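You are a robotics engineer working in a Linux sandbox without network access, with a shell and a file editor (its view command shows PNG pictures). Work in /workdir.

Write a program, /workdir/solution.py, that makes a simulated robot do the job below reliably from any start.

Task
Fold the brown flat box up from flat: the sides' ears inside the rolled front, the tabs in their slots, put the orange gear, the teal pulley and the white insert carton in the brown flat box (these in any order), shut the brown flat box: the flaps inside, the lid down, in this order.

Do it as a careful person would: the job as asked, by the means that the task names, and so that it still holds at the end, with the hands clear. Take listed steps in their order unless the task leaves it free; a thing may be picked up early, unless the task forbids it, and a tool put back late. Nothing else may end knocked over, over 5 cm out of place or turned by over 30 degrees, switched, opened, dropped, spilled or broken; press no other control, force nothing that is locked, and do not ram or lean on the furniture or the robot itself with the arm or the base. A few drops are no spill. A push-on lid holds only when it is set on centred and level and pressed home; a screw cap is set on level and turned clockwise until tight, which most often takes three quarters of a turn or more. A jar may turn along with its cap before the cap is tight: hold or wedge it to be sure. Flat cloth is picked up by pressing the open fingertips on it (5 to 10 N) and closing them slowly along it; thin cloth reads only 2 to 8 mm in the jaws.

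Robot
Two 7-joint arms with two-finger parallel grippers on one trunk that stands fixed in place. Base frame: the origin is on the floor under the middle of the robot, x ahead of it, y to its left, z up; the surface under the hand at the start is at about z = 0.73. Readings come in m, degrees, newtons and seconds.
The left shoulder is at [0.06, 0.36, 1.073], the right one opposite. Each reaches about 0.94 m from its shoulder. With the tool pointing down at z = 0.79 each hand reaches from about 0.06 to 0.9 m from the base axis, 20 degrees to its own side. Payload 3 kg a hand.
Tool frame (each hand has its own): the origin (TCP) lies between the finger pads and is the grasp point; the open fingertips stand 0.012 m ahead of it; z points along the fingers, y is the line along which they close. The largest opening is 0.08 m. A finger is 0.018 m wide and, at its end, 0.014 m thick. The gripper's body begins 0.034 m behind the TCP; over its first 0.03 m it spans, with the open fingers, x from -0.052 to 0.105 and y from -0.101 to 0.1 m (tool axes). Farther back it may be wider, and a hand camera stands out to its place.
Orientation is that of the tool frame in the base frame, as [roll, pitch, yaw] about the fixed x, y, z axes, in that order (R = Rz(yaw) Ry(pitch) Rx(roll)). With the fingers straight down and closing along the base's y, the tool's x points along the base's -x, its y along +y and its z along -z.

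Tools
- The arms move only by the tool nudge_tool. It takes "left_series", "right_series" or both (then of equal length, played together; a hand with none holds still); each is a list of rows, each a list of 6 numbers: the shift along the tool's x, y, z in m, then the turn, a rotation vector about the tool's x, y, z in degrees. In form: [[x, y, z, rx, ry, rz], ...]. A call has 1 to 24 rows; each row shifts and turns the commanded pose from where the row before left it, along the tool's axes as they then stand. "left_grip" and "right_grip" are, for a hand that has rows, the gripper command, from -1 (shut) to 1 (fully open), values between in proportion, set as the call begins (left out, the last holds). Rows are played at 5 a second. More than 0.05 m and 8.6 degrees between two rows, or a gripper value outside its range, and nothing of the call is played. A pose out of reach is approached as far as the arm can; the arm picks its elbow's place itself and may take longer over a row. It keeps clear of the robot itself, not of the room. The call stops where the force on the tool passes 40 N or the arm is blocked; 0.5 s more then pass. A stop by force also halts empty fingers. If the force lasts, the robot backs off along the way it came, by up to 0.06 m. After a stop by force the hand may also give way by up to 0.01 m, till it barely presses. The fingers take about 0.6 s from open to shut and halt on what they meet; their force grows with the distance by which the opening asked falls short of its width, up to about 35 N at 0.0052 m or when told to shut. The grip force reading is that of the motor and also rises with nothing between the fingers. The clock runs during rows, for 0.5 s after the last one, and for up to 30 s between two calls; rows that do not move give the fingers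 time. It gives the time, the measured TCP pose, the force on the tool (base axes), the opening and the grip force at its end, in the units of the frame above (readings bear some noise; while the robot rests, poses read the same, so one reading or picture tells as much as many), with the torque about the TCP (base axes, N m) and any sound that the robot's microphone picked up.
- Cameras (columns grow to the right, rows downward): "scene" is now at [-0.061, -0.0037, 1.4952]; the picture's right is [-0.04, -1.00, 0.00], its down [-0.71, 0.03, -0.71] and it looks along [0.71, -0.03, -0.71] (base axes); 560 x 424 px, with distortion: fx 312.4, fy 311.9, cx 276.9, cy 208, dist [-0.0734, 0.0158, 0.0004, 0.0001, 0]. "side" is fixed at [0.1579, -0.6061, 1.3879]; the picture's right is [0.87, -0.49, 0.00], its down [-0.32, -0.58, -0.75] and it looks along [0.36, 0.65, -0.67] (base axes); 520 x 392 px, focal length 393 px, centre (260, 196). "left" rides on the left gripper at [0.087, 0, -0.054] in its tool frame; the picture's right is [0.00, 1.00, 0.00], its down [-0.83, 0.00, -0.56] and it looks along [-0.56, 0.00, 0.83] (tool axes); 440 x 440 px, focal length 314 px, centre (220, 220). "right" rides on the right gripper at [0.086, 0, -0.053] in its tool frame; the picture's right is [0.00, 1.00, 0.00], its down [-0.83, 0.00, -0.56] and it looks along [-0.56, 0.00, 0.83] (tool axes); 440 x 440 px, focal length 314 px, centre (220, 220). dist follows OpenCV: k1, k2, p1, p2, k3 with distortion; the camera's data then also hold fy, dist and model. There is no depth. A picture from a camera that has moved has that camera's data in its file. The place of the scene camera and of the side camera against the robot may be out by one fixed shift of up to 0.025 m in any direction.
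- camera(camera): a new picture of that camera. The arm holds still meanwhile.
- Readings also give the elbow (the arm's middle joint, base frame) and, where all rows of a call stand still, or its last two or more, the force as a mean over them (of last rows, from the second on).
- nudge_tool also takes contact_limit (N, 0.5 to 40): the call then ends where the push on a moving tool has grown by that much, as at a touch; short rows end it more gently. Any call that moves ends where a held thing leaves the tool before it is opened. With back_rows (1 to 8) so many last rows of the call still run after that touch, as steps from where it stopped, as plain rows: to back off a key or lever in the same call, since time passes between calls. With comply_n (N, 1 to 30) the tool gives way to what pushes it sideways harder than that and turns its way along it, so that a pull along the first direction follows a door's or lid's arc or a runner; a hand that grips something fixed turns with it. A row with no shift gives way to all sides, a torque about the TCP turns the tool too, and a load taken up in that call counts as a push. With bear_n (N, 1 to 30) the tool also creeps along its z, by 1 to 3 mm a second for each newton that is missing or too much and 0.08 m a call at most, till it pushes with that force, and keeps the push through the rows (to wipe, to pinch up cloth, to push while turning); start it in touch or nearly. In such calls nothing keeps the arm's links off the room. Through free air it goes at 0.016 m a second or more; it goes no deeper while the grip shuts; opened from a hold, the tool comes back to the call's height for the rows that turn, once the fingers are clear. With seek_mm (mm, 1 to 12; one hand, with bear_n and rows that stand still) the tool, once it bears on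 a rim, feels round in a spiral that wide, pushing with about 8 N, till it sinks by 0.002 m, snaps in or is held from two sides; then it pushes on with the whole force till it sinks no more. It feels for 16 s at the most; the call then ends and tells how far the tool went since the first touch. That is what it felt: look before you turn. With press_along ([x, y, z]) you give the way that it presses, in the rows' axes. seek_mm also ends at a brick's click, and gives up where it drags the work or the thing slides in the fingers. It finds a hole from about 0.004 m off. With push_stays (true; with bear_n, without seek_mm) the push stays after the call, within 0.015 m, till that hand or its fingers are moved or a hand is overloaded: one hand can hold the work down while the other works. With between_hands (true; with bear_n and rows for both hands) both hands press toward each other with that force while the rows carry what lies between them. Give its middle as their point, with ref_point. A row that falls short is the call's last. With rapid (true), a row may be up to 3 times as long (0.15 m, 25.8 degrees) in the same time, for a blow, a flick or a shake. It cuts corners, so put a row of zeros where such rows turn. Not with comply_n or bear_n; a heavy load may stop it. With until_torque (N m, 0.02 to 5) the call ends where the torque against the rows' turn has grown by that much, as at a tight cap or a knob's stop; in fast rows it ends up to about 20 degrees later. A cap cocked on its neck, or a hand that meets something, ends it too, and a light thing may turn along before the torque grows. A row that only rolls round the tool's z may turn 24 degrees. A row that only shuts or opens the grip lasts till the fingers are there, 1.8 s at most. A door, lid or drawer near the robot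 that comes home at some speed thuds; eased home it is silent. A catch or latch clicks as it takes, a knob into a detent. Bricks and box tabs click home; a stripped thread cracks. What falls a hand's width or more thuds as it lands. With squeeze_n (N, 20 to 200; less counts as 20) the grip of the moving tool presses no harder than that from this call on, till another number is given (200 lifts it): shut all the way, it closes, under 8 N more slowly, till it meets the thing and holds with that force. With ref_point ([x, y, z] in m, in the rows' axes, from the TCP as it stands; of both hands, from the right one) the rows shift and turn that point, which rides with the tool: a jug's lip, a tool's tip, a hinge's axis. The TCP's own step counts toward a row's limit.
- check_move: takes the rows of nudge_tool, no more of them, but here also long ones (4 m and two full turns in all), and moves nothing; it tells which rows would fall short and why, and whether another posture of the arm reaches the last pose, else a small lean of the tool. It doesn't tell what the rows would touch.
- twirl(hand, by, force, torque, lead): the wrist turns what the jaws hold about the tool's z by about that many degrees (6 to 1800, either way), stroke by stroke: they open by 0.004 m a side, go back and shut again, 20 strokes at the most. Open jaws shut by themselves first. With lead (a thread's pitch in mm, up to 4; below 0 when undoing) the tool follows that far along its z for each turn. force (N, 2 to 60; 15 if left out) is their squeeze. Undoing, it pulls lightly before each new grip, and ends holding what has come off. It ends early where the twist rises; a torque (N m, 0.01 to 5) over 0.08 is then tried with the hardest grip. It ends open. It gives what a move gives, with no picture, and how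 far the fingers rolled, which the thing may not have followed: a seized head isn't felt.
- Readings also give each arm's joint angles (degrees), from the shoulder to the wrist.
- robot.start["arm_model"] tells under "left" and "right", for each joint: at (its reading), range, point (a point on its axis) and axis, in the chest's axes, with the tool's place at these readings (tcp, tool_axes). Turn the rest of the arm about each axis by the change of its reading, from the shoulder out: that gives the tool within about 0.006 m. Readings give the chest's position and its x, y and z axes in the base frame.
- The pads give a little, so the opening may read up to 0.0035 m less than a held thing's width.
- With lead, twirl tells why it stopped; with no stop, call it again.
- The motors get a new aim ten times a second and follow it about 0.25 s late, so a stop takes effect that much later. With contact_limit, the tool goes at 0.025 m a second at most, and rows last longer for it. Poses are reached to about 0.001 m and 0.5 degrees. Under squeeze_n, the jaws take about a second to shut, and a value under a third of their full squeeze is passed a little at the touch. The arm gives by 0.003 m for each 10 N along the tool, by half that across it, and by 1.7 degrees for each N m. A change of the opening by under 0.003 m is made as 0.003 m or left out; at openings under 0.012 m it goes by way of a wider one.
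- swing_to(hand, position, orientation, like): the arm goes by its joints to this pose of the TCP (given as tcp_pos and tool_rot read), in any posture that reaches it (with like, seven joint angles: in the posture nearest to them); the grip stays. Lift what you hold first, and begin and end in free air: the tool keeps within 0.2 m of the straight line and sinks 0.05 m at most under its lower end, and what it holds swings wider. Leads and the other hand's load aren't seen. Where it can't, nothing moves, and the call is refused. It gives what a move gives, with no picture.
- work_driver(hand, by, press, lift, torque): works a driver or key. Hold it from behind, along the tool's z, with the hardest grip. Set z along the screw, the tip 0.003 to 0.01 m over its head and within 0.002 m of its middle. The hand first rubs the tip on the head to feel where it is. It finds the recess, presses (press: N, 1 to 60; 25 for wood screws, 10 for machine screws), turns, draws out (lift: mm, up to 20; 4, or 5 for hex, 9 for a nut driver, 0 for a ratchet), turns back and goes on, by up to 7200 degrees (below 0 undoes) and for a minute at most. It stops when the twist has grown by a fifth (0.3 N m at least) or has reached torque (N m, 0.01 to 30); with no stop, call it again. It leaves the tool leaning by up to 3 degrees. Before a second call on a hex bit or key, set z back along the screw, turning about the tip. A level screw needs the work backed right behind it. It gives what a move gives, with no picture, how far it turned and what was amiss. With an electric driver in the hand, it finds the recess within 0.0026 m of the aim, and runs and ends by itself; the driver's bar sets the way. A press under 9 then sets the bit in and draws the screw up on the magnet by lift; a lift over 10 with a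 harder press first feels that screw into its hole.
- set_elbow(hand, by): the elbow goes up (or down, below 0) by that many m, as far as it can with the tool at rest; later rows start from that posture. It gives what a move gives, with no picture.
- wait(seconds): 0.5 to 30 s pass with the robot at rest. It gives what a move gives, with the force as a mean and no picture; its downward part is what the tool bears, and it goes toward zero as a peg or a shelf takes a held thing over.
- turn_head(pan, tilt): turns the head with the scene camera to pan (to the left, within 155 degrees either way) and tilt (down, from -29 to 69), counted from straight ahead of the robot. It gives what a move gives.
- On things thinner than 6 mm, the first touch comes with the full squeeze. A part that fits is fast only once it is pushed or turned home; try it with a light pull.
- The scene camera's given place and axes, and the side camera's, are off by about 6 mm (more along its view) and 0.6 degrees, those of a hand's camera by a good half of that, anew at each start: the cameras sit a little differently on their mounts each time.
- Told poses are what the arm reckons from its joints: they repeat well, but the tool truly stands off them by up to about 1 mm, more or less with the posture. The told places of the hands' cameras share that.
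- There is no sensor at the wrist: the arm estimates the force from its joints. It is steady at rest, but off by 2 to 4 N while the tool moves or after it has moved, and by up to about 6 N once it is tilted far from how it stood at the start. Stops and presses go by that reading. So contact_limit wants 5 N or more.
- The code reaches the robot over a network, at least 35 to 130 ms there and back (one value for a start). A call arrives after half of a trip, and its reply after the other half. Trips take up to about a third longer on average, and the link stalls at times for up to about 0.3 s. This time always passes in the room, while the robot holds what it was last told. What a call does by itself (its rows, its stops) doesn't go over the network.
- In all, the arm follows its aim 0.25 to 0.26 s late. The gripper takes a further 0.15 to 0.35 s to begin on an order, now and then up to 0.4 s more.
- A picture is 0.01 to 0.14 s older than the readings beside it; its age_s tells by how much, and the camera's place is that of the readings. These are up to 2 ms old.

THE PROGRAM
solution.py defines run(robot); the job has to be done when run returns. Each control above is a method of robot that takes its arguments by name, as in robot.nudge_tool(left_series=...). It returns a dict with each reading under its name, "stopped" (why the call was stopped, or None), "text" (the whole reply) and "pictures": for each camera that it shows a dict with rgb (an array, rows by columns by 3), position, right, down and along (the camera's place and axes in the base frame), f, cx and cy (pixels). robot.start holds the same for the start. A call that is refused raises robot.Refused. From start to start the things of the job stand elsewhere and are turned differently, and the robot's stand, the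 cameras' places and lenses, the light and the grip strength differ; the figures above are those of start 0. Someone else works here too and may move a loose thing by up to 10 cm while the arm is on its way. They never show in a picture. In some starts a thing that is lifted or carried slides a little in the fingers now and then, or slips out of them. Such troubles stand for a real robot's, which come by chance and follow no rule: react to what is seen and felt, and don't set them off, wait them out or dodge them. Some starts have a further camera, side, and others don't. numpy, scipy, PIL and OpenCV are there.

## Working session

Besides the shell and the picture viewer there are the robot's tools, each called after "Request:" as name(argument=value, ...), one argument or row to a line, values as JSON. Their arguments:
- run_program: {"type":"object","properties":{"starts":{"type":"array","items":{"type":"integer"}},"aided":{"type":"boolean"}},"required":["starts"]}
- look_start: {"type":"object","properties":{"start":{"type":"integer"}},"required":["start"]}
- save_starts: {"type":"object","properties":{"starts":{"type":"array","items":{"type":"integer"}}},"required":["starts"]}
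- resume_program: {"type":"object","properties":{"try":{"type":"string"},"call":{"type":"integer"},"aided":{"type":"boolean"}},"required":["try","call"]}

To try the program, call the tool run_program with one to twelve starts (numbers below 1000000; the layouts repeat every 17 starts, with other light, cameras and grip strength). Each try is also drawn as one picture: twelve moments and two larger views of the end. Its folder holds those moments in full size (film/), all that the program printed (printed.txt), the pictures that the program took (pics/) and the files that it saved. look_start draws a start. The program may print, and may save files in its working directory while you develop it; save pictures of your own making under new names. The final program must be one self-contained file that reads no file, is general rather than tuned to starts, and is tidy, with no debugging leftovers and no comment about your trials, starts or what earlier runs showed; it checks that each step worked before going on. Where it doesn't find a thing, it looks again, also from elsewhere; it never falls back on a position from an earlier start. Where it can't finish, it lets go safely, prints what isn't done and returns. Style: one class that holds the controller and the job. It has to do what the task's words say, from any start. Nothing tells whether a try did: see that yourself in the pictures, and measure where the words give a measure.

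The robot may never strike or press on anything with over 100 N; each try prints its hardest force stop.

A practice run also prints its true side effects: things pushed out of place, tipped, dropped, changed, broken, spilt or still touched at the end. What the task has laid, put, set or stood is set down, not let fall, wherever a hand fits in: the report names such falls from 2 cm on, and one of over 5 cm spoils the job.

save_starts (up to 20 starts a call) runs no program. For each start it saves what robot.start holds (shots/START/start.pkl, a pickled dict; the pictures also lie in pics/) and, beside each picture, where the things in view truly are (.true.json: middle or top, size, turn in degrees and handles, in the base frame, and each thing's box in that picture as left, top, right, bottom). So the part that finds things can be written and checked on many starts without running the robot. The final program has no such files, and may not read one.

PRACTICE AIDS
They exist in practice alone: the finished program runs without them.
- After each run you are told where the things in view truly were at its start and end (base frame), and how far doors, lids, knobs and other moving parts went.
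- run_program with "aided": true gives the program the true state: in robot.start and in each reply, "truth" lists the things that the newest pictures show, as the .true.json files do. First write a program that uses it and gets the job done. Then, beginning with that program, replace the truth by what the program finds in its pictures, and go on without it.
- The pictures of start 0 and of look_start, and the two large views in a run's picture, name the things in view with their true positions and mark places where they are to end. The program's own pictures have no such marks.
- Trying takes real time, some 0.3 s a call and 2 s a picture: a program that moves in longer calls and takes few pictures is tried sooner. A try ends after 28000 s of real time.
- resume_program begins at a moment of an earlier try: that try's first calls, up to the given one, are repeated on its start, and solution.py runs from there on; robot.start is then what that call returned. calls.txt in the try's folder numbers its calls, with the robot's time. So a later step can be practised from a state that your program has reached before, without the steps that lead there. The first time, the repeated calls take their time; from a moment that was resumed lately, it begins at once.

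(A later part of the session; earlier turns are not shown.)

```bash
cd /workdir && cat src/f_fold.py
```

```text
    # --------------------------------------------------------------- folding

    @staticmethod
    def crease(panel, along):
        """A point on a panel's crease, the way out from it, and the panel's width."""
        _, point, out, outline, _ = PANELS[panel]
        out = np.array(out, float)
        return point + along * np.abs(out[::-1]), out, ((np.array(outline) - point) @ out).max()

    def pad_grip(self, hand, out, gap):
        """Yaw, lean and offset that bring the pad of the outer finger to a free edge, clear of the other arm."""
        away = np.array([0, SIGN[hand] * abs(out[0])])
        return -90 * away[1], 200 / gap * out + 15 * away, gap / 2 * out + FLANK * away

    def lift(self, hand, crease, out, width, gap=80, tops=(32, 60)):
        """Prise up the free edge of a flat panel with the pad of the outer finger while the other hand holds."""
        yaw, lean, offset = self.pad_grip(hand, out, gap)

        def pad(distance, z):
            return self.on_box(*(crease + out * distance), z, yaw, lean, offset)

        self.reach(hand, pad(width + 6, 9), gap)
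        self.move(hand, pad(width + 6, -2), step=4)
        floor = self.tip(hand, offset)[2]
        if floor < -1.2:
            floor = 0.7
            self.move(hand, pad(width + 6, floor))
        radius = width - 5.5
        for top in tops:
            self.move(hand, pad(width - 2.5, floor), step=3)
            crease = crease + out * ((self.tip(hand, offset)[:2] - crease) @ out - width)
            if top == tops[0]:
                self.press(OTHER[hand], -7 * out)
            self.move(hand, pad(radius, floor), step=1)
            self.move(hand, *[pad(radius * cos(a), floor + radius * sin(a)) for a in np.linspace(0, top, 25)[1:]])
            self.move(hand, pad(width + 9, radius * sin(top)), pad(width + 9, floor + 3), step=10, free=True)

    @staticmethod
    def push_point(width, angle, lowest):
        """Distance from the crease and height of a fingertip that holds a panel at this angle from outside."""
        if angle <= 90:
            return width * cos(angle) + 1.5 * sin(angle) - 1, max(width * sin(angle) - 1.5 * cos(angle) - 8.5, lowest)
        return (width - 10) * cos(angle) + 1.5 * sin(angle) - 1, 1.5 + (width - 10) * sin(angle) - 1.5 * cos(angle)

    def fold(self, hand, panel, along, top, linger=8):
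        """Push a raised side or wing over beyond upright and keep it there until the crease has set."""
        crease, out, width = self.crease(panel, along)

        def pad(distance, z):
            return self.on_box(*(crease + out * distance), z, *self.pad_grip(hand, out, 80))

        def push(a):
            return pad(*self.push_point(width, a, 4))

        if np.linalg.norm(self.aim[hand] - pad(width + 9, 4)) > 45:
            self.reach(hand, pad(width + 9, 4), 80)
        self.move(hand, pad(width + 9, 4), *[push(a) for a in np.linspace(15, top, int(top / 9))])
        self.call('wait', seconds=linger)
        self.move(hand, *[push(a) for a in np.linspace(top - 5, top / 2 - 10, 9)], free=True)
        self.angle[panel] = 0.625 * top - 8
        self.loose.add(panel)

    def raise_panel(self, hand, panel, along, view, least=18, **options):
        """Raise a panel a little unless it is seen raised already.  True if it stays up."""
        self.look(hand, 0, view, -90 * SIGN[hand], unsure=self.loose & {panel})
        if self.angle[panel] < least:
            self.lift(hand, *self.crease(panel, along), **options)
            self.angle[panel] = 28
            self.look(hand, 0, view, -90 * SIGN[hand], unsure=[panel])
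        return self.angle[panel] >= least

    def lift_side(self, side, hand=RIGHT, shift=0):
        self.hold(OTHER[hand], shift, -22 * SIGN[hand], 30)
        return self.raise_panel(hand, side + ' side', 40 * SIGN[hand], 100 * SIGN[hand])

    def fold_side(self, side):
        panel = side + ' side'
        if self.angle[panel] < 18 and not self.lift_side(side):
            return False
        self.hold_front()
        self.fold(RIGHT, panel, 12, 145)
        self.look(RIGHT, 0, -20, 90, unsure=[panel])
        return self.angle[panel] > 72

    def hold_front(self):
        if self.held != (LEFT, 0, 172):
            self.reach(RIGHT, self.on_box(0, -150, 80, 90))
            self.hold(LEFT, 0, 172, 15)
            self.look(RIGHT, 0, -20, 90)

    def hold_lid(self):
        if self.held != (RIGHT, 0, -185):
            self.hold(RIGHT, 0, -185, 15)
            self.look(LEFT, 0, 60, -90)

    def fold_ear(self, side, end):
        """Take an ear between the fingers and swing it round its upright crease."""
        s, t = (1 if side == 'far' else -1), (1 if end == 'front' else -1)
        hand = LEFT if end == 'front' else RIGHT
        if end == 'front':
            self.hold_lid()
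        else:
            self.hold_front()

        def grip(a):
            return self.on_box(s * (87.5 - 40 * sin(a)), t * (83.2 + 40 * cos(a)), 30, s * t * (a - 90))

        self.reach(hand, self.on_box(s * 95, t * 123, 30, -s * t * 90), 50)
        self.move(hand, grip(0))
        self.jaws(hand, 0, squeeze_n=20)
        gripped = 1 < self.opening(hand) < 6
        if gripped:
            self.move(hand, *[grip(a) for a in np.linspace(0, 148, 20)[1:]])
            self.call('wait', seconds=7)
            self.move(hand, *[grip(a) for a in np.linspace(148, 86, 9)[1:]])
            self.angle[f'{side} {end} ear'] = 86
        self.jaws(hand, 24)
        self.rise(hand)
        return gripped

    def lift_front(self):
        """Raise the free edge of the front unless it is seen raised already.  True if it stays up."""
        chain = ('front', 'rim', 'inner wall')
        self.hold_lid()
        self.look(LEFT, 0, 130, -90, unsure=[panel for panel in chain if panel in self.loose])
        if sum(self.angle[panel] for panel in chain) < 18:
            self.lift(LEFT, np.array([0, 141]), np.array([0, 1]), 52.5)
            self.angle['inner wall'] = 28
            self.loose.update(chain)
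            self.look(LEFT, 0, 130, -20, unsure=['inner wall'])
        return sum(self.angle[panel] for panel in chain) >= 18

    def roll_front(self):
        """Roll the front over the ears with the back of one finger, then pinch it until the tabs click."""
        def pad(v, z, gap, lean=0):
            return self.on_box(0, v, z, 0, (0, lean), (0, -gap / 2))

        if not self.lift_front():
            return False
        self.reach(LEFT, pad(210, 8, 0), 0)
        self.move(LEFT, pad(202, 8, 0), pad(192, 26, 0), pad(174, 50, 0), pad(139, 72, 0, 10), pad(127, 72, 0, 15), step=6)
        self.angle.update(dict.fromkeys(('front', 'rim', 'inner wall'), 50))
        self.jaws(LEFT, 52)
        self.move(LEFT, *[pad(v, z, 52, 15) for v, z in ((70, 74), (55, 70), (42, 63))], step=4)
        self.move(LEFT, *[pad(v, z, 52, 15) for v, z in ((47, 63), (50, 63), (50, 57), (50.5, 51), (53, 40))], step=2)
        for a, lean in ((35, 12), (50, 8), (62, 4)):
            v, z = 80.1 - 33 * cos(a) - 1.5 * sin(a), 54 - 33 * sin(a) + 1.5 * cos(a)
            self.insist(LEFT, pad(v, z, 91 - v, lean), gap=91 - v, step=3)
        self.held = None
        self.insist(RIGHT, self.raised(self.aim[RIGHT], 40))
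        if not self.seat_tabs():
            return False
        self.stage = 'lid'
        self.loose.clear()
        self.angle.update({'front': 90, 'rim': 84, 'inner wall': 96, 'near side': 90, 'far side': 90,
                           'near front ear': 90, 'far front ear': 90})
        self.look(LEFT, 0, 40, -90, 200)
        return True

    def seat_tabs(self):
        """With the rolled front between the fingers, bear on it with the palm and work the jaws until both tabs click."""
        def depth(z, **options):
            self.insist(LEFT, self.on_box(0, 83, z, 0), step=2, **options)

        self.clicks = 0
        depth(20, gap=20)
        depth(13, gap=14)
        for _ in range(6):
            self.jaws(LEFT, 0)
            if self.opening(LEFT) > 12:
                depth(12)
            depth(-1)
            depth(0, gap=13)
            depth(-2)
            if self.clicks >= 2:
                break
        depth(14, gap=16)
        self.jaws(LEFT, 30 if self.clicks >= 2 else 80)
        return self.clicks >= 2

    # -------------------------------------------------------- moving the box

    def room(self, boxes, strips):
        """Distance from the strips to the nearest thing on the table, for many places of the box."""
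        room = np.full(boxes.shape[:-1], 999.0)
        for name, place in self.things.items():
            if self.in_box(place) > 0:
                continue
            x, y, c, s = place[0] - boxes[..., 0], place[1] - boxes[..., 1], cos(boxes[..., 2]), sin(boxes[..., 2])
            u, v = np.abs(c * x + s * y), c * y - s * x
            for half, low, high in strips:
                apart = np.hypot(np.maximum(u - half, 0), np.maximum(np.maximum(low - v, v - high), 0))
                room = np.minimum(room, apart - RADIUS[name])
        return room

    def drag_path(self, targets, count):
        """Places on the way to each target: the box draws away first and turns later."""
        share = np.linspace(0, 1, count + 1)[1:, None, None]
        return self.box + (targets - self.box) * share ** np.array([1, 0.7, 1.5])

    def best_place(self):
        """Where the box should lie for the present stage, or None if it may stay."""
        needs = STAGES[self.stage]
        boxes = np.array([self.box] + list(itertools.product(range(500, 721, 5), range(-300, 41, 5), (-4, 0, 4, 8))))

        def point(u, v):
            return boxes[:, :2] + np.einsum('ijn,j->ni', flat_turn(boxes[:, 2]), (u, v))

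        def lack(have, want):
            return np.maximum(want - have, 0)

        cost = 0.01 * np.linalg.norm(boxes - self.box, axis=1) + 0.2 * np.abs(boxes[:, 2]) + lack(8, abs(boxes[:, 2]))
        cost[0] -= 4
        for hand, u, v, lean in needs['reach']:
            poses = np.c_[point(u, v + TIP * sin(lean)), np.tile([self.table + 20, 0], (len(boxes), 1)),
                          point(0, lean) - point(0, 0)]
            slack = self.slack(hand, poses)
            cost += 0.1 * lack(slack, 35) + 0.3 * lack(slack, 25) + 2 * lack(slack, 12)
        room = self.room(boxes, needs['covers'] + needs['uses'])
        cost += 0.15 * lack(room, 35) + lack(room, 12)
        cost[1:] += lack(self.room(self.drag_path(boxes[1:], 6), needs['covers']).min(0), 10)
        for v in (HALF, -215):
            inside = point(-HALF, v)[:, 0] - self.edge
            cost += 0.03 * lack(inside, 80) + lack(inside, 20)
        cost += lack(point(0, -215)[:, 1], self.sure_table[0]) + lack(self.sure_table[1], point(0, 100)[:, 1])
        return boxes[cost.argmin()] if cost.argmin() else None

    def place_box(self):
        """Drag the box by its near wall to where both arms can work on it.  True if it lies there."""
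        target = self.best_place()
        if target is None:
            return True
        hand = LEFT if self.stage == 'tray' and self.box[2] < 5 else RIGHT

        def grip(box, z=0):
            z += 20 if self.stage == 'tray' else 28
            return self.on_box(-HALF, 32 * SIGN[hand], z, -90 * SIGN[hand], (0, 15 * SIGN[hand]), box=box)

        if self.angle['near side'] < 70:
            if not self.lift_side('near', hand, 22):
                return False
            self.fold(hand, 'near side', 40 * SIGN[hand], 90, linger=0.5)
            self.move(hand, grip(self.box))
        else:
            self.park(OTHER[hand])
            self.look(hand, 0, 0, -90 * SIGN[hand])
            self.reach(hand, grip(self.box), 30)
        self.jaws(hand, 0)
        if not 1 < self.opening(hand) < 6:
            raise RuntimeError('the near wall is not between the fingers')
        self.park(OTHER[hand])
        self.move(hand, *[grip(box, 1) for box in self.drag_path(target[None], 20)[:, 0]], grip(target), step=12)
        self.box = target
        self.jaws(hand, 80 if self.angle['near side'] < 70 else 30)
        self.look(hand, 0, 0, -90 * SIGN[hand], 220, unsure=['near side'] if self.stage == 'tray' else [])
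        self.park(hand)
        return np.linalg.norm((self.box - target) * (1, 1, 3)) < 20
```

```bash
cd /workdir && cat src/c_sight.py src/d_things.py src/e_look.py
```

```text
    # ---------------------------------------------------------------- seeing

    def picture(self, camera):
        """A new picture with its camera's data, how card-like each pixel is, and which pixels the robot hides."""
        shot = self.robot.camera(camera=camera)['pictures'][camera]
        return self.prepare(camera, shot)

    def prepare(self, camera, shot):
        view = dict(shot, camera=camera, position=1000 * np.array(shot['position']),
                    axes=Rotation.from_matrix(np.array([shot['right'], shot['down'], shot['along']]).T).as_matrix())
        colour = np.log(cv2.GaussianBlur(np.asarray(shot['rgb'], np.float32), (0, 0), 0.7) + 8)
        clear = np.ones(colour.shape[:2], np.uint8)
        if camera != 'scene':
            clear[300:] = 0
        for hand in OTHER:
            for block in self.arm_blocks(hand) if hand != camera else ():
                self.fill(clear, self.project(view, block), 0)
        for y in range(-900, 500, 100):
            self.fill(clear, self.project(view, self.table_points((self.edge - 200, self.edge + 8), (y, y + 100))
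                                          .reshape(-1, 3)), 0)
        view['clear'] = clear
        tint = np.dstack([colour[..., 0] - colour[..., 2], colour[..., 0] - colour[..., 1]])
        top = self.project(view, self.table_points(range(400, 951, 6), range(-600, 251, 6)))
        bare = self.sample(tint, top)[self.sample(clear & ~self.render(view), top) > 0]
        if len(bare) > 100:
            self.grey[camera] = np.median(bare[bare[:, 0] < np.percentile(bare[:, 0], 25) + 0.1], 0)
        view['tint'] = tint - self.grey[camera]
        view['light'] = colour.mean(-1)
        view['card'] = np.clip((view['tint'][..., 0] - 0.06) / 0.2, 0, 1)
        view['evidence'] = (2 * view['card'] - 1) * clear
        return view

    def table_points(self, xs, ys, height=0):
        return np.stack(np.meshgrid(xs, ys, self.table + height, indexing='ij'), -1)[:, :, 0]

    def find_table_edge(self, view):
        """The near edge is where the wooden rim gives way to the grey top."""
        xs = np.arange(280, 600, 2)
        tint = self.sample(view['tint'][..., 0], self.project(view, self.table_points(xs, range(-450, 101, 5))))
        self.edge = xs[3 + np.median(tint[:-6] - tint[6:], 1).argmax()]

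    def arm_blocks(self, hand):
        """Corners of convex blocks that cover the fingers, the hand and the forearm."""
        def block(*ranges):
            return np.array(list(itertools.product(*ranges)), float)

        pose, spread = self.measured(hand), self.opening(hand) / 2 + 18
        fingers = np.r_[block((-12, 12), (-spread, spread), (15,)), block((-15, 15), (-spread - 12, spread + 12), (-34,))]
        local = [fingers, block((-34, 34), (-104, 104), (-32, -110)), block((-55, 110), (-35, 35), (-40, -110)),
                 block((-55, 55), (-55, 55), (-100, -270))]
        blocks = [pose[:3] + corners @ tool_axes(pose).T for corners in local]
        ends = np.array([pose[:3] - 207 * tool_axes(pose)[:, 2], 1000 * np.array(self.reply[hand + '_elbow'])])
        return blocks + [(ends[:, None] + block((-60, 60), (-60, 60), (-60, 60))).reshape(-1, 3)]

    def camera_pose(self, view):
        mount = self.mount[view['camera']]
        return view['position'] + view['axes'] @ mount[:3], view['axes'] @ turn(mount[3:])

    def project(self, view, points):
        position, axes = self.camera_pose(view)
        local = (points - position) @ axes
        depth = np.maximum(local[..., 2], 10)
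        x, y = local[..., 0] / depth, local[..., 1] / depth
        if 'dist' in view:
            k1, k2, p1, p2, k3 = view['dist']
            r = np.minimum(x * x + y * y, 2.0)
            gain = 1 + r * (k1 + r * (k2 + r * k3))
            x, y = x * gain + 2 * p1 * x * y + p2 * (r + 2 * x * x), y * gain + 2 * p2 * x * y + p1 * (r + 2 * y * y)
        return np.stack([view['cx'] + view['f'] * x, view['cy'] + view.get('fy', view['f']) * y], -1) - 0.5

    @staticmethod
    def fill(image, pixels, value):
        cv2.fillConvexPoly(image, cv2.convexHull(np.round(8 * pixels).astype(np.int32)), value, shift=3)

    @staticmethod
    def sample(image, pixels):
        pixels = pixels.astype(np.float32)
        return cv2.remap(image, pixels[..., 0], pixels[..., 1], cv2.INTER_LINEAR)

    def shapes(self):
        """The box as it is believed to stand: (panel, corners, is card) for each panel and each disc facing up."""
        frames = {None: (turn([0, 0, self.box[2]]), np.r_[self.box[:2], self.table])}
        ring = 12.05 * np.c_[cos(np.arange(0, 360, 22.5)), sin(np.arange(0, 360, 22.5))]
        shapes = []
        for name, (parent, crease, out, outline, disc) in PANELS.items():
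            axes, origin = frames[parent]
            pivot = np.r_[crease, CARD / 2]
            folded = axes @ turn([out[1] * self.angle[name], -out[0] * self.angle[name], 0])
            origin = origin + axes @ pivot - folded @ pivot
            frames[name] = folded, origin
            face = origin + np.asarray(outline) @ folded[:, :2].T
            shapes.append((name, np.concatenate([face, face + CARD * folded[:, 2]]), True))
            if disc:
                shapes.append((name, origin + (disc + ring) @ folded[:, :2].T + CARD * folded[:, 2], False))
        return shapes

    def render(self, view):
        """Mask of the pixels where card is expected."""
        mask = np.zeros_like(view['clear'])
        eye = self.camera_pose(view)[0]
        shapes = self.shapes()
        level = {name: corners[:, 2].mean() for name, corners, card in shapes if card}
        for name, corners, card in sorted(shapes, key=lambda shape: level[shape[0]]):
            normal = np.cross(corners[4] - corners[0], corners[7] - corners[4])
            if card or (normal[2] > 0.7 * np.linalg.norm(normal) and normal @ (eye - corners[0]) > 0):
                self.fill(mask, self.project(view, corners), int(card))
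        return mask

    def agreement(self, view):
        mask = self.render(view)
        return cv2.mean(view['evidence'], mask)[0] * cv2.countNonZero(mask)

    def best_box(self, view, candidates):
        def merit(box):
            self.box = box
            return self.agreement(view)

        self.box = max((np.array(box, float) for box in candidates), key=merit)

    def climb(self, view, size):
        """Shift and turn the model in ever smaller steps while it covers the card better."""
        steps = np.r_[np.zeros((1, 3)), np.diag([1, 1, 0.3]), -np.diag([1, 1, 0.3]), [[0, 1, 0.3], [0, -1, -0.3]],
                      [[1, 0, 0.3], [-1, 0, -0.3], [1, 0, -0.3], [-1, 0, 0.3]]]
        while size > 1.5:
            before = self.box
            self.best_box(view, before + size * steps)
            if np.array_equal(before, self.box):
                size /= 2

    def best_angle(self, view, panel):
        def merit(angle):
            self.angle[panel] = float(angle)
            return self.agreement(view) - 0.5 * abs(angle - expected)

        expected = self.angle[panel]
        self.angle[panel] = float(max(range(0, 125, 4), key=merit))
        self.loose.add(panel)

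    def find_edges(self, view, span):
        """Match points on the model's outline with the nearest card edge in the picture.

        Gives for each point its two corners, its place between them, the outward normal, the pixel of the
        edge, and whether an edge was found.
        """
        shapes = self.shapes()
        corners = np.concatenate([shape[1] for shape in shapes])
        pixels = self.project(view, corners)
        marks, first = [], 0
        for _, shape, card in shapes:
            hull = first + cv2.convexHull(pixels[first:first + len(shape)].astype(np.float32), None, not card, False)
            for a, b in zip(hull.ravel(), np.roll(hull.ravel(), -1)):
                count = min(int(np.linalg.norm(pixels[b] - pixels[a]) / 7 + 0.65), 80)
                marks += [(a, b, (k + 0.5) / count, card) for k in range(count)]
            first += len(shape)
        a, b, share, outline = (np.array(column) for column in zip(*marks))
        point = self.project(view, corners[a] + share[:, None] * (corners[b] - corners[a]))
        normal = (pixels[b] - pixels[a]) @ [[0, -1], [1, 0]]
        normal /= np.linalg.norm(normal, axis=1, keepdims=True)

        def across(image, offsets):
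            return self.sample(image, point[:, None] + normal[:, None] * np.array(offsets)[:, None])

        visible = ((across(self.render(view), (-2.5, 0, 2.0, 3.5))[:, [0, 2, 3]] == (1, 0, 0)).all(1)
                   & across(view['clear'], (-5, 5)).all(1))
        offsets = np.arange(-span - 2, span + 2.1, 0.5)
        dark = 2 * across(view['light'], offsets)
        coarse = np.where(outline[:, None], across(view['card'], offsets), dark)
        fine = np.where(outline[:, None], across(view['tint'][..., 0], offsets), np.exp(dark / 2))
        drop = np.minimum(coarse[:, :-8] - coarse[:, 8:], 1.2)
        best = (drop - 0.3 * np.abs(offsets[4:-4]) / span).argmax(1)
        slope = np.take_along_axis(np.maximum(-np.diff(fine), 0), best[:, None] + np.arange(8), 1) ** 2 + 1e-9
        shift = offsets[best] + slope @ np.arange(0.25, 4, 0.5) / slope.sum(1)
        found = drop[np.arange(len(best)), best] > 0.4
        return [column[visible] for column in (a, b, share, normal, point + shift[:, None] * normal, found)]

    def fit(self, views, cameras=()):
        """Refine the box's place, its folded angles and the mounts of the named cameras.

        Gives for each view the share of the expected outline that was seen where the model has it.
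        """
        loose = sorted(self.loose)
        start = np.concatenate([self.box, [self.angle[name] for name in loose]] + [np.zeros(6) for _ in cameras])
        spread = np.concatenate([[10, 10, 4], np.full(len(loose), 2.0)]
                                + [np.repeat([15, 0.6] if camera == 'scene' else [4, 0.4], 3) for camera in cameras])

        def errors(values, matches):
            self.box = values[:3].copy()
            self.angle.update(zip(loose, values[3:]))
            self.mount.update(zip(cameras, values[3 + len(loose):].reshape(-1, 6).copy()))
            corners = np.concatenate([shape[1] for shape in self.shapes()])
            return [np.where(found, ((self.project(view, corners[a] + share[:, None] * (corners[b] - corners[a]))
                                      - edge) * normal).sum(1), 9)
                    for view, (a, b, share, normal, edge, found) in zip(views, matches)]

        values = np.concatenate([start[:3 + len(loose)]] + [self.mount[camera] for camera in cameras])
        for span in (12, 8, 4, 3) if cameras else (7, 3):
            matches = [self.find_edges(view, span) for view in views]
            values = least_squares(lambda x: np.concatenate(errors(x, matches) + [(x - start) / spread]), values,
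                                   x_scale=spread, loss='cauchy', f_scale=span / 4, max_nfev=12, ftol=1e-4).x
            misses = errors(values, matches)
        return [(np.abs(miss) < 1.6).sum() / max(len(miss), 40) for miss in misses]

    def search(self, view):
        """Find the box anywhere in front of the robot."""
        self.best_box(view, itertools.product(range(450, 801, 50), range(-350, 151, 50), range(-60, 61, 20)))
        self.climb(view, 32)
        return self.fit([view])[0]

    def spot(self, view, name, middle=(650, -130), span=(290, 540), labelled=True):
        """Best match for one of the three things in a picture: its x, y, yaw and how well it stands out."""
        red_blue, red_green = view['tint'][..., 0], view['tint'][..., 1]
        green_blue = red_blue - red_green
        blue = np.clip(np.minimum(0.5 * red_green - green_blue - 0.03, -red_green), 0, 0.15)
        if name == GEAR:
            feature = np.clip(np.minimum(red_green - 0.12, 3 * green_blue), 0, 0.25)
        elif name == PULLEY:
            feature = np.clip(-red_green - np.abs(green_blue) - 0.03, 0, 0.25)
        else:
            feature = 0.5 * view['light'] - np.clip(np.abs(red_blue) - 0.05, 0, 0.25) + 5 * blue
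        yaw, turns = 0.0, range(0, 180, 12)
        for grid in (3.0, 1.0):
            xs, ys = (np.arange(c - s, c + s, grid) for c, s in zip(middle, span))
            pixels = self.project(view, self.table_points(xs, ys, 20 if name == CARTON else 11))
            seen = self.sample(view['clear'], pixels).astype(np.float32)
            maps = [self.sample(image, pixels) * seen for image in (feature, blue)]
            across = np.moveaxis(np.mgrid[-39:39.1:grid, -39:39.1:grid], 0, -1)
            best = (-1.0,)
            for yaw in turns if name == CARTON else (0,):
                outside = ((np.abs(across @ flat_turn(yaw)) - (25, 18)).max(-1) if name == CARTON
                           else np.linalg.norm(across, axis=-1) - RADIUS[name])
                inner = np.clip(0.5 - outside / grid, 0, 1)
                ring = np.clip(0.5 - (outside - 7) / grid, 0, 1) - inner
                share, total, rim_share, rim_total = (
                    cv2.filter2D(image, -1, kernel / kernel.sum(), borderType=cv2.BORDER_CONSTANT)
                    for kernel in (inner, ring) for image in (seen, maps[0]))
                contrast = total / (share + 1e-6) - rim_total / (rim_share + 1e-6)
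                if name == CARTON and labelled:
                    contrast = np.minimum(contrast, 14 * cv2.filter2D(maps[1], -1, inner / inner.sum()) + 0.2 * contrast)
                contrast[(share < 0.9) | (rim_share < 0.6)] = -1
                i, j = np.unravel_index(contrast.argmax(), contrast.shape)
                best = max(best, (float(contrast[i, j]), xs[i], ys[j], yaw))
            middle, span, turns = best[1:3], (50, 50), best[3] + np.arange(-10, 11, 2)
        return np.array(best[1:]), best[0]

    def peer(self, hand, point, yaw, height, slant=24):
        """Take a picture with a hand camera that sees a point of the table so far off the vertical."""
        ahead = np.array([cos(yaw), sin(yaw)])
        place = point + ahead * (87 - (height + 66) * sin(slant) / cos(slant))
        pose = self.tool_pose(np.r_[place, self.table + height], yaw)
        inward = np.r_[np.array([60, 360 * SIGN[hand]]) - place, 0, 0, 0, 0]
        while self.slack(hand, pose) < 20:
            pose += 0.01 * inward
        self.reach(hand, pose)
        return self.picture(hand)

    def peer_at_box(self, hand, u, v, yaw, height):
        return self.peer(hand, self.box[:2] + flat_turn(self.box[2]) @ (u, v), yaw + self.box[2], height)

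    def look(self, hand, u, v, yaw, height=160, unsure=()):
        """Renew the box's place from a hand camera, and seek the angles of the panels just worked on."""
        view = self.peer_at_box(hand, u, v, yaw, height)
        before = self.box
        for size in (8, 4):
            for panel in unsure:
                self.best_angle(view, panel)
            self.climb(view, size)
        seen = self.fit([view])[0]
        if seen < 0.55 or self.held and np.linalg.norm((self.box - before) * (1, 1, 2)) > 20:
            self.box = before
            raise RuntimeError('the box is not seen where it should be')

    def find_box(self):
        """Find the box with the head camera, both hands out of the way."""
        for hand in OTHER:
            self.park(hand)
        if not self.edge:
            self.find_table_edge(self.picture('scene'))
        for _ in range(2):
            view = self.picture('scene')
            if self.search(view) > 0.45:
                return view
            self.call('turn_head', pan=-10, tilt=50)
        raise RuntimeError('the box is not found')

    def feel_table(self):
        """Touch the base to learn the height of the table."""
        self.reach(RIGHT, self.on_box(0, 0, 25, 90), gap=0)
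        if self.move(RIGHT, self.on_box(0, 0, -20, 90), step=2, contact_limit=6):
            raise RuntimeError('the table is not felt')
        self.table += self.tip(RIGHT)[2] - CARD
        self.rise(RIGHT)

    def calibrate(self):
        """Learn how the cameras sit on their mounts from several views of the flat blank."""
        views = [self.find_box()]
        for hand, places in ((RIGHT, ((60, -70, 150), (-110, 10, 260), (-270, 100, 120))),
                             (LEFT, ((-60, 70, 150), (0, -10, 260), (140, -100, 120)))):
            if hand == RIGHT:
                self.feel_table()
            for v, yaw, height in places:
                views.append(self.peer_at_box(hand, 0, v, yaw - self.box[2], height))
                self.climb(views[-1], 16)
            if hand == RIGHT:
                self.park(hand)
        self.fit(views[1:], (LEFT, RIGHT))
        hands = self.box
        self.search(views[0])
        self.mount['scene'][:3] += views[0]['axes'].T @ np.r_[hands[:2] - self.box[:2], 0]
        self.box = hands
        seen = self.fit(views, (LEFT, RIGHT, 'scene'))
        self.find_table_edge(views[0])
        self.sure_table = self.box[1] + np.array([-300, 190]) * cos(self.box[2])
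        return min(seen[1:]) > 0.7

    def find_things(self, names):
        """Look for the named things from above: first where they should be, then all over the table."""
        missing = set(names)
        places = [(LEFT, 640, self.sure_table[1] + 40), (LEFT, 740, 150), (LEFT, 540, 230), (LEFT, 540, -30),
                  (RIGHT, 780, -150), (RIGHT, 560, -250), (RIGHT, 700, -480)]
        for hand, x, y in places:
            if not missing:
                break
            if self.measured(OTHER[hand])[1] * SIGN[hand] > -390:
                self.park(OTHER[hand])
            view = self.peer(hand, np.array([x, y]), 0, 330, 28)
            for name in sorted(missing):
                place, contrast = self.spot(view, name)
                if contrast > 0.115:
                    self.things[name] = place
                    self.sure_table[1] = max(self.sure_table[1], place[1] + 20)
                    missing.remove(name)
        return not missing
```

```bash
cd /workdir && cat src/g_pack.py src/h_shut.py src/z_job.py dev/dbg.py dev/build.py dev/last.sh
```

```text
    # --------------------------------------------------------------- packing

    def in_box(self, points):
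        """How far points of the table lie inside the walls of the tray."""
        return 80 - np.abs((points[..., :2] - self.box[:2]) @ flat_turn(self.box[2])).max(-1)

    def free_around(self, points, name):
        """Distance from points of the table to the walls and to the things other than the named one."""
        distances = [np.linalg.norm(points - place[:2], axis=-1) - RADIUS[other]
                     for other, place in self.things.items() if other != name]
        return np.min(distances + [np.abs(self.in_box(points) + 5) - 5], 0)

    def hand_for(self, point):
        pose = self.tool_pose(np.r_[point, self.table], 0)
        hand = LEFT if self.slack(LEFT, pose) > min(self.slack(RIGHT, pose), 15) else RIGHT
        self.park(OTHER[hand])
        return hand

    def locate(self, name):
        """See a thing from close above, searching the table for it if it is not where it was."""
        for _ in range(3):
            point = self.things[name][:2]
            view = self.peer(self.hand_for(point), point, 0, 130, 13)
            place, contrast = self.spot(view, name, point, (130, 130))
            if contrast > 0.115:
                self.things[name] = place
                if np.linalg.norm(place[:2] - point) < 20:
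                    return True
            elif not self.find_things([name]):
                break
        return False

    def best_grasp(self, hand, name, point, grasps):
        """Of the grasps (yaw, width), the one that leaves the fingers the most room, with its least lean."""
        def merit(grasp):
            yaw, width, lean = grasp
            across = np.outer((-1, 1), flat_turn(yaw)[:, 1])
            fingers = self.free_around(point + across * (width / 2 + 13), name).min()
            palm = self.in_box(point + 90 * across).max() > -30 > self.in_box(point)
            slack = self.slack(hand, self.grasp_pose(point, 8, yaw, lean))
            return (min(fingers, 20) + 3 * min(slack, 12) - 6 * palm - 0.5 * lean - 0.1 * width
                    - 0.02 * abs(yaw + 30 * SIGN[hand]))

        return max(((yaw, width, lean) for yaw, width in grasps if -135 < yaw * SIGN[hand] < 60
                    for lean in (0, 15, 28)), key=merit)

    def grasp_pose(self, point, z, yaw, lean):
        """Pose with the middle of the pads over a point; a lean towards the robot gains reach."""
        return np.r_[point, self.table + z + TIP * cos(lean) + FLANK * sin(lean), yaw, flat_turn(yaw) @ (-lean, 0)]

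    def set_down_place(self, hand, name, in_box):
        """A free place in the box, or else one on the table from where the thing can be taken upright."""
        if in_box:
            wanted = self.box[:2] + flat_turn(self.box[2]) @ BERTH[name]
        else:
            wanted = self.things[name][:2]
        points = wanted + np.mgrid[-200:201:5, -200:201:5].reshape(2, -1).T
        free = self.free_around(points, name) - RADIUS[name]
        if in_box:
            lack = np.maximum(8 - free, 0) + np.maximum(RADIUS[name] + 18 - self.in_box(points), 0)
        else:
            poses = np.c_[points, np.tile([self.table + 20, 0, 0, 0], (len(points), 1))]
            lack = np.maximum([30 - free, 45 - self.slack(hand, poses), self.in_box(points),
                               points[:, 1] + 20 - self.sure_table[1]], 0).sum(0)
        return points[(np.linalg.norm(points - wanted, axis=1) + 10 * lack).argmin()]

    def carry(self, name):
        """Take a thing and set it down in the box, or nearer to the robot if it needs a leaning hand."""
        point, turned = self.things[name][:2], self.things[name][2]
        hand = self.hand_for(point)
        if name == CARTON:
            grasps = [(turned + 90 * k, 50 if k % 2 else 36) for k in range(-4, 3)]
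        else:
            grasps = [(yaw, 2 * RADIUS[name]) for yaw in range(-180, 180, 10)]
        yaw, width, lean = self.best_grasp(hand, name, point, grasps)
        floor = CARD * (self.in_box(point) > 0)
        self.reach(hand, self.grasp_pose(point, 34, yaw, lean), width + 18)
        if not self.move(hand, self.grasp_pose(point, 7.5 + floor, yaw, lean), step=5, contact_limit=9):
            return self.rise(hand)
        self.jaws(hand, 0, squeeze_n=20)
        width = self.opening(hand)
        if width > 15:
            target = self.set_down_place(hand, name, not lean)
            floor = CARD * (not lean)
            if not lean:
                yaw = self.best_grasp(hand, name, target, [(self.box[2] + 90 * k, width) for k in (-1, 0, 1)])[0]
            self.move(hand, self.raised(self.aim[hand], 74), step=20)
            self.move(hand, self.grasp_pose(target, 74, yaw, lean), step=25)
            self.move(hand, self.grasp_pose(target, 26, yaw, lean), step=15)
            self.move(hand, self.grasp_pose(target, 7.5 + floor, yaw, lean), step=3, contact_limit=7)
            self.things[name] = np.r_[target, 0]
        self.jaws(hand, width + 12)
        self.rise(hand)

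    def pack(self, name):
        """True once the thing is seen in the box, clear of where the flaps go."""
        for _ in range(5):
            if not self.locate(name):
                return False
            if self.in_box(self.things[name]) > min(RADIUS[name], 25) + 8:
                return True
            self.carry(name)
        return False

    # -------------------------------------------------------------- shutting

    def fold_wing(self, side):
        panel = side + ' wing'
        self.hold(LEFT, 0, -155, 18, 60)
        if not self.raise_panel(RIGHT, panel, -216, -260):
            return False
        self.fold(RIGHT, panel, -245, 158)
        self.look(RIGHT, 0, -260, 90, unsure=[panel])
        return self.angle[panel] > 84

    def fold_flap(self):
        """Bend the front flap only so far that it will still press on the front wall from inside."""
        crease, _, width = self.crease('flap', 0)

        def flank(distance, z):
            return self.on_box(0, crease[1] - distance, z, 90, (0, -10), (0, FLANK))

        def push(a):
            return flank(*self.push_point(width, a, 7))

        self.reach(RIGHT, self.on_box(0, -330, 100, 90))
        self.hold(LEFT, 0, -185, 22, 60)
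        if not self.raise_panel(RIGHT, 'flap', 0, -300, gap=60, tops=(28, 48), least=12):
            return False
        self.reach(RIGHT, flank(width + 9, 8), 50)
        self.move(RIGHT, *[push(a) for a in np.linspace(15, 100, 14)])
        self.call('wait', seconds=8)
        self.move(RIGHT, *[push(a) for a in np.linspace(95, 35, 7)], free=True)
        self.angle['flap'] = 59
        self.look(RIGHT, 0, -300, 90, unsure=['flap'])
        return self.angle['flap'] > 48

    def pin(self, v=83, z=51):
        """Pose of the left hand, lying low, with the edge of its fingertips on the rolled front."""
        return self.on_box(0, v, z, -90, (0, 55), (0, FLANK))

    def hold_rim(self):
        if self.held != (LEFT, 0, 83):
            self.rise(LEFT, 100)
            self.look(RIGHT, 0, -150, 90, 200)
            self.reach(LEFT, self.pin(90, 100), 60, 100)
            self.move(LEFT, self.pin(z=62), free=True)
            self.rest_force = self.force(LEFT)
            self.move(LEFT, self.pin(), step=3)
            self.press(LEFT, down=14)
            self.held = (LEFT, 0, 83)

    @staticmethod
    def lid_point(back, slope, along, off=0.0):
        """v and z of a point so far along the lid and off its outer face, given the slopes of back and lid."""
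        return (-HALF - 51.3 * cos(back) - along * cos(slope) - off * sin(slope),
                1.5 + 51.3 * sin(back) + along * sin(slope) - off * cos(slope))

    def raise_lid(self):
        """Lift the lid by its flap until the creases keep it off the table."""
        def grip(slope, out=20):
            flap = 65 + 0.85 * slope
            v, z = self.lid_point(0.7 * slope, slope, 163)
            return self.on_box(0, v - out * cos(flap), z + out * sin(flap), 0, (0, flap - 90))

        self.hold_rim()
        self.reach(RIGHT, grip(0, 80), 30)
        self.move(RIGHT, grip(0))
        self.jaws(RIGHT, 0, squeeze_n=20)
        gripped = 1 < self.opening(RIGHT) < 6
        if gripped:
            self.move(RIGHT, *[grip(slope) for slope in np.linspace(0, 80, 20)[1:]])
            self.call('wait', seconds=6)
            self.move(RIGHT, *[grip(slope) for slope in np.linspace(80, 40, 8)[1:]])
            self.angle.update(back=22, lid=8)
        self.jaws(RIGHT, 30)
        self.move(RIGHT, grip(40 * gripped, 70), free=True)
        return gripped

    def shut_lid(self):
        """Swing the lid over with the right hand while the left one steers the flap in behind the front."""
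        def sweep(slope, along=None, yaw=90):
            along = along or np.interp(slope, (15, 35, 110, 136), (156, 143, 138, 100))
            lean = np.interp(slope, (15, 30, 70), (-45, -56, -40))
            off = 1.5 + FLANK * abs(sin(slope - lean))
            return self.on_box(0, *self.lid_point(min(0.75 * slope, 90), slope, along, off), yaw, (0, lean))

        def lower(slope):
            lean = np.interp(slope, (156, 186), (-38, -8))
            off = 1.5 + FINGER * max(sin(slope - lean), 0)
            return self.on_box(0, *self.lid_point(90, slope, 77, off), 0, (0, lean), (0, 40))

        def flank(v, z):
            return self.on_box(0, v, z, -90, (0, 40), (0, -FLANK))

        def steer(slope, bend):
            v, z = self.lid_point(90, slope, 163)
            flap, out = slope + bend, min(25, z - 68)
            return flank(v - out * cos(flap) - 1.5 * sin(flap), z + out * sin(flap) - 1.5 * cos(flap))

        self.hold_rim()
        self.move(RIGHT, self.on_box(0, -370, 200, 45, (0, -10)), self.on_box(0, -370, 110, 90, (0, -45)),
                  self.on_box(0, -345, 50, 90, (0, -45)), sweep(15), gap=0)
        self.move(RIGHT, *[sweep(slope) for slope in np.linspace(15, 132, 24)[1:]])
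        self.angle.update(back=50, lid=25)
        self.move(RIGHT, sweep(138, 70), sweep(138, 70, 0), step=10)
        self.move(RIGHT, lower(140), gap=80, step=8)
        self.move(RIGHT, *[lower(slope) for slope in (142, 144, 146, 148)])
        self.held = None
        self.move_both(self.pin(z=60), lower(150), 3)
        self.move_both(self.pin(140, 78), lower(156), 4)
        self.move(LEFT, flank(135, 135), steer(156, 35))
        self.move(LEFT, *[steer(156, bend) for bend in (45, 55, 65, 75, 85, 95, 104)], step=4)
        for slope in (160, 163, 166, 169):
            self.move_both(steer(slope, 104), lower(slope), 4)
        self.move(LEFT, flank(90, 72), flank(140, 120), free=True)
        self.move(RIGHT, lower(174), lower(180), lower(184), step=2)
        self.call('wait', seconds=8)
        self.rise(RIGHT, 130)
        return True
    # ------------------------------------------------------------------- job

    def let_go(self):
        """Free the fingers and back the hands away from the work and from each other."""
        for hand in sorted(OTHER, key=lambda hand: -self.aim[hand][2]):
            with contextlib.suppress(RuntimeError):
                self.jaws(hand, max(self.opening(hand) + 10, 24))
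            with contextlib.suppress(RuntimeError):
                self.rise(hand)
            with contextlib.suppress(RuntimeError):
                self.move(hand, self.aim[hand] + (-20, 80 * SIGN[hand], 50, 0, 0, 0), free=True)

    def recover(self):
        """Let go, find the box again and bring it back within reach."""
        self.let_go()
        self.find_box()
        self.place_box()

    def steps(self):
        yield 'the cameras calibrated', self.calibrate
        yield 'the three things found', lambda: self.find_things(RADIUS)
        yield 'the blank brought within reach', self.place_box
        for side in ('near', 'far'):
            yield f'the {side} side raised', lambda: self.angle[side + ' side'] >= 18 or self.lift_side(side)
        for side in ('far', 'near'):
            yield f'the {side} side folded up', lambda: self.fold_side(side)
        for end, side in itertools.product(('back', 'front'), ('far', 'near')):
            yield f'the {side} {end} ear folded in', lambda: self.fold_ear(side, end)
        yield 'the front raised', self.lift_front
        yield 'the front rolled over and its tabs in their slots', self.roll_front
        yield 'the things found again', lambda: self.find_things(RADIUS)
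        yield 'the tray brought within reach', self.place_box
        for name in RADIUS:
            yield f'the {name} put in', lambda: self.pack(name)
        yield 'the box placed for shutting', self.place_box
        for side in ('near', 'far'):
            yield f'the {side} flap bent', lambda: self.fold_wing(side)
        yield 'the front flap bent', self.fold_flap
        yield 'the lid raised', self.raise_lid
        yield 'the flaps inside and the lid down', self.shut_lid

    def attempt(self, step):
        troubled = False
        for _ in range(3):
            try:
                if troubled:
                    self.recover()
                if step():
                    return True
                troubled = False
            except (RuntimeError, self.robot.Refused) as trouble:
                print('Trouble:', trouble)
                troubled = True
        return False

    def work(self):
        for goal, step in self.steps():
            if not self.attempt(step):
                print(f'Not done: {goal}, and all that follows.')
                return


def run(robot):
    BoxPacker(robot).work()


# ---- debug wrapper (not part of the final program)
import pickle, traceback
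np.set_printoptions(precision=1, suppress=True, linewidth=250)
LOG = open('log.txt', 'w', buffering=1)
JOINTS = open('joints.txt', 'w', buffering=1)
def log(*a): print(*a, file=LOG)
print_ = print
NAMES = {'back wall':'back','lid':'lid','right back ear':'near back ear','left back ear':'far back ear','right front ear':'near front ear','left front ear':'far front ear','right side':'near side','left side':'far side',
         'right lid wing':'near wing','left lid wing':'far wing','lid flap':'flap','front wall':'front','wall top':'rim','inner wall':'inner wall'}
def short(n): return ''.join(w[0] for w in n.split()) if ' ' in n else n[:2].upper()
class Dbg(BoxPacker):
    def __init__(s, robot):
        s.n = RESUME[1] if RESUME else 0; s.T = {}; s.peak = 0
        super().__init__(robot)
    def call(s, control, **kw):
        s.n += 1; super().call(control, **kw)
        print(s.n, s.k, [s.reply['left_joint angles'], s.reply['right_joint angles']], file=JOINTS)
        if s.reply.get('heard'): log('   heard', s.n, s.reply['heard'])
        if s.reply['stopped'] and 'as was asked' not in s.reply['stopped']: log('   STOP', s.n, s.reply['stopped'][:110], s.tip(LEFT), s.force(LEFT), s.tip(RIGHT), s.force(RIGHT))
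        if s.k in WATCH and control != 'turn_head' and min(s.aim[LEFT][2], s.aim[RIGHT][2]) < 900: s.trace()
        for k in s.reply:
            if 'out of reach' in k: log('   SHORT', s.n, k[:5], s.reply[k])
    def picture(s, camera):
        s.n += 1; out = s.robot.camera(camera=camera)
        s.T = {t['name'].replace('brown flat box ', ''): t for t in out.get('truth', [])}
        pickle.dump((s.state(), s.reply_small()), open('see_%03d_%s.pkl' % (s.n, camera), 'wb'))
        return s.prepare(camera, out['pictures'][camera])
    def reply_small(s): return {k: v for k, v in s.reply.items() if k not in ('pictures', 'truth', 'text', 'arm_model')}
    def state(s): return {k: v for k, v in s.__dict__.items() if k not in ('robot', 'reply', 'T')}
    def truth(s, all=False):
        t = s.T.get('brown flat box'); out = ''
        if t: out = 'err %s ' % (s.box - [t['centre'][0] * 1000, t['centre'][1] * 1000, t['yaw'] % 360 - 180])
        A = {NAMES[n]: t['now'] for n, t in s.T.items() if n in NAMES}
        return out + ' '.join('%s %.0f/%.0f' % (short(n), s.angle[n], a) for n, a in A.items() if abs(a - s.angle[n]) > (0.9 if all else 3.5) or n in s.new)
    new = (); k = 0
    def spot(s, view, name, *a, **k):
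        p, c = super().spot(view, name, *a, **k); t = s.T.get(name)
        if c > 0.08 or t: log('   spot', s.n, name[:4], p, '%.2f' % c, t and p[:2] - 1000 * np.array(t['centre'][:2]), t and (t['yaw'], t['tilt'], t['foot_top_z'][0]))
        return p, c
    def best_grasp(s, *a):
        g = super().best_grasp(*a); log('   grasp', s.n, a[0], a[2], np.array(g)); return g
    def fit(s, views, cameras=()):
        q = super().fit(views, cameras); s.q = q; return q
    def look(s, hand, *a, **k):
        s.new = k.get('unsure', ())
        try: super().look(hand, *a, **k)
        finally: log('   look', s.n, hand[0], '%.2f' % s.q[0], s.box, s.truth())
    def st(s, *t):
        s.picture('scene'); s.new = (); log('   st', s.n, *t, s.tip(LEFT), s.force(LEFT), s.tip(RIGHT), s.force(RIGHT), s.truth())
    last = {}
    def trace(s):
        s.n += 1; T = {t['name'].replace('brown flat box ', ''): t for t in s.robot.camera(camera='scene').get('truth', [])}
        A = {NAMES[n]: t['now'] for n, t in T.items() if n in NAMES}; t = T.get('brown flat box')
        ch = ' '.join('%s=%.0f' % (short(n), a) for n, a in A.items() if abs(a - s.last.get(n, 0)) > 1.5)
        s.last = {**s.last, **{n: a for n, a in A.items() if abs(a - s.last.get(n, 0)) > 1.5}}
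        b = t and '%s t%s' % (np.round(np.r_[flat_turn(s.box[2]).T @ (1000 * np.array(t['centre'][:2]) - s.box[:2]), t['yaw'] % 360 - 180 - s.box[2]]).astype(int), t['tilt'])
        H = [h for h in OTHER if s.aim[h][2] < 950 and (not s.held or s.held[0] != h)]
        log('    .', s.n - 1, *['%s %s %s g%.0f' % (h[0], s.tip(h).round().astype(int), s.force(h).round().astype(int), s.opening(h)) for h in H], b, ch)
    def best_place(s):
        t = super().best_place(); log('   plan', s.box, '->', t, 'edge', s.edge); return t
    def calibrate(s):
        ok = super().calibrate(); log('   cal', np.array(s.q) * 100, 'table %.1f' % s.table, s.truth()); return ok
    def press(s, hand, *a, **k):
        super().press(hand, *a, **k)
        if VERBOSE: log('   press', s.n, s.tip(hand), s.force(hand) - s.rest_force)
    def work(s):
        skip = 0
        if RESUME:
            aim = s.aim; s.__dict__.update(pickle.loads(bytes.fromhex(RESUME[2]))); skip = RESUME[0]
        for k, (goal, step) in enumerate(s.steps()):
            if k < skip: continue
            if k >= STOP: break
            s.k = k
            pickle.dump(s.state(), open('state_%02d.pkl' % k, 'wb'))
            log(k, goal, 'call', s.n, 't %.0f' % s.reply['time'])
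            def wrapped():
                try: ok = step()
                except RuntimeError as e: log('   TROUBLE', s.n, str(e)[:80]); raise
                if not ok: log('   FAILED', s.n)
                return ok
            if ONCE:
                try: ok = wrapped()
                except RuntimeError: ok = False
            else: ok = s.attempt(wrapped)
            if not ok: log('GIVE UP'); break
        s.picture('scene'); s.new = PANELS; log('END', s.n, 't %.0f' % s.reply['time'], s.truth())
def run(robot):
    try: Dbg(robot).work()
    except Exception: log(traceback.format_exc()[-900:])
import sys,glob,pickle
# build.py [final] [stop=N] [resume=RUN:STEP] [v] [extra=file]
A=dict(a.split('=') if '=' in a else (a,1) for a in sys.argv[1:])
s=''.join(open(f).read() for f in sorted(glob.glob('/workdir/src/*.py')))
if 'final' not in A:
    R=None
    if 'resume' in A:
        r,k=A['resume'].split(':'); d=glob.glob(f'/workdir/runs/{r}*')[0]; raw=open(f'{d}/state_{int(k):02d}.pkl','rb').read(); n=pickle.loads(raw)['n']
        R=(int(k),n,raw.hex()); print('resume',d.split('/')[-1],'call',n)
    s+=f"\nRESUME={R!r}\nSTOP={A.get('stop',99)}\nONCE={'once' in A}\nVERBOSE={'v' in A}\nWATCH=[{A.get('watch','')}]\n"+open('/workdir/dev/dbg.py').read()
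    if 'extra' in A: s+=open(A['extra']).read()
open('/workdir/solution.py','w').write(s); compile(s,'s','exec')
#!/bin/bash
d=$(ls -d /workdir/runs/* | tail -${1:-1}); for x in $d; do echo $x; cut -c1-220 $x/log.txt; done
```

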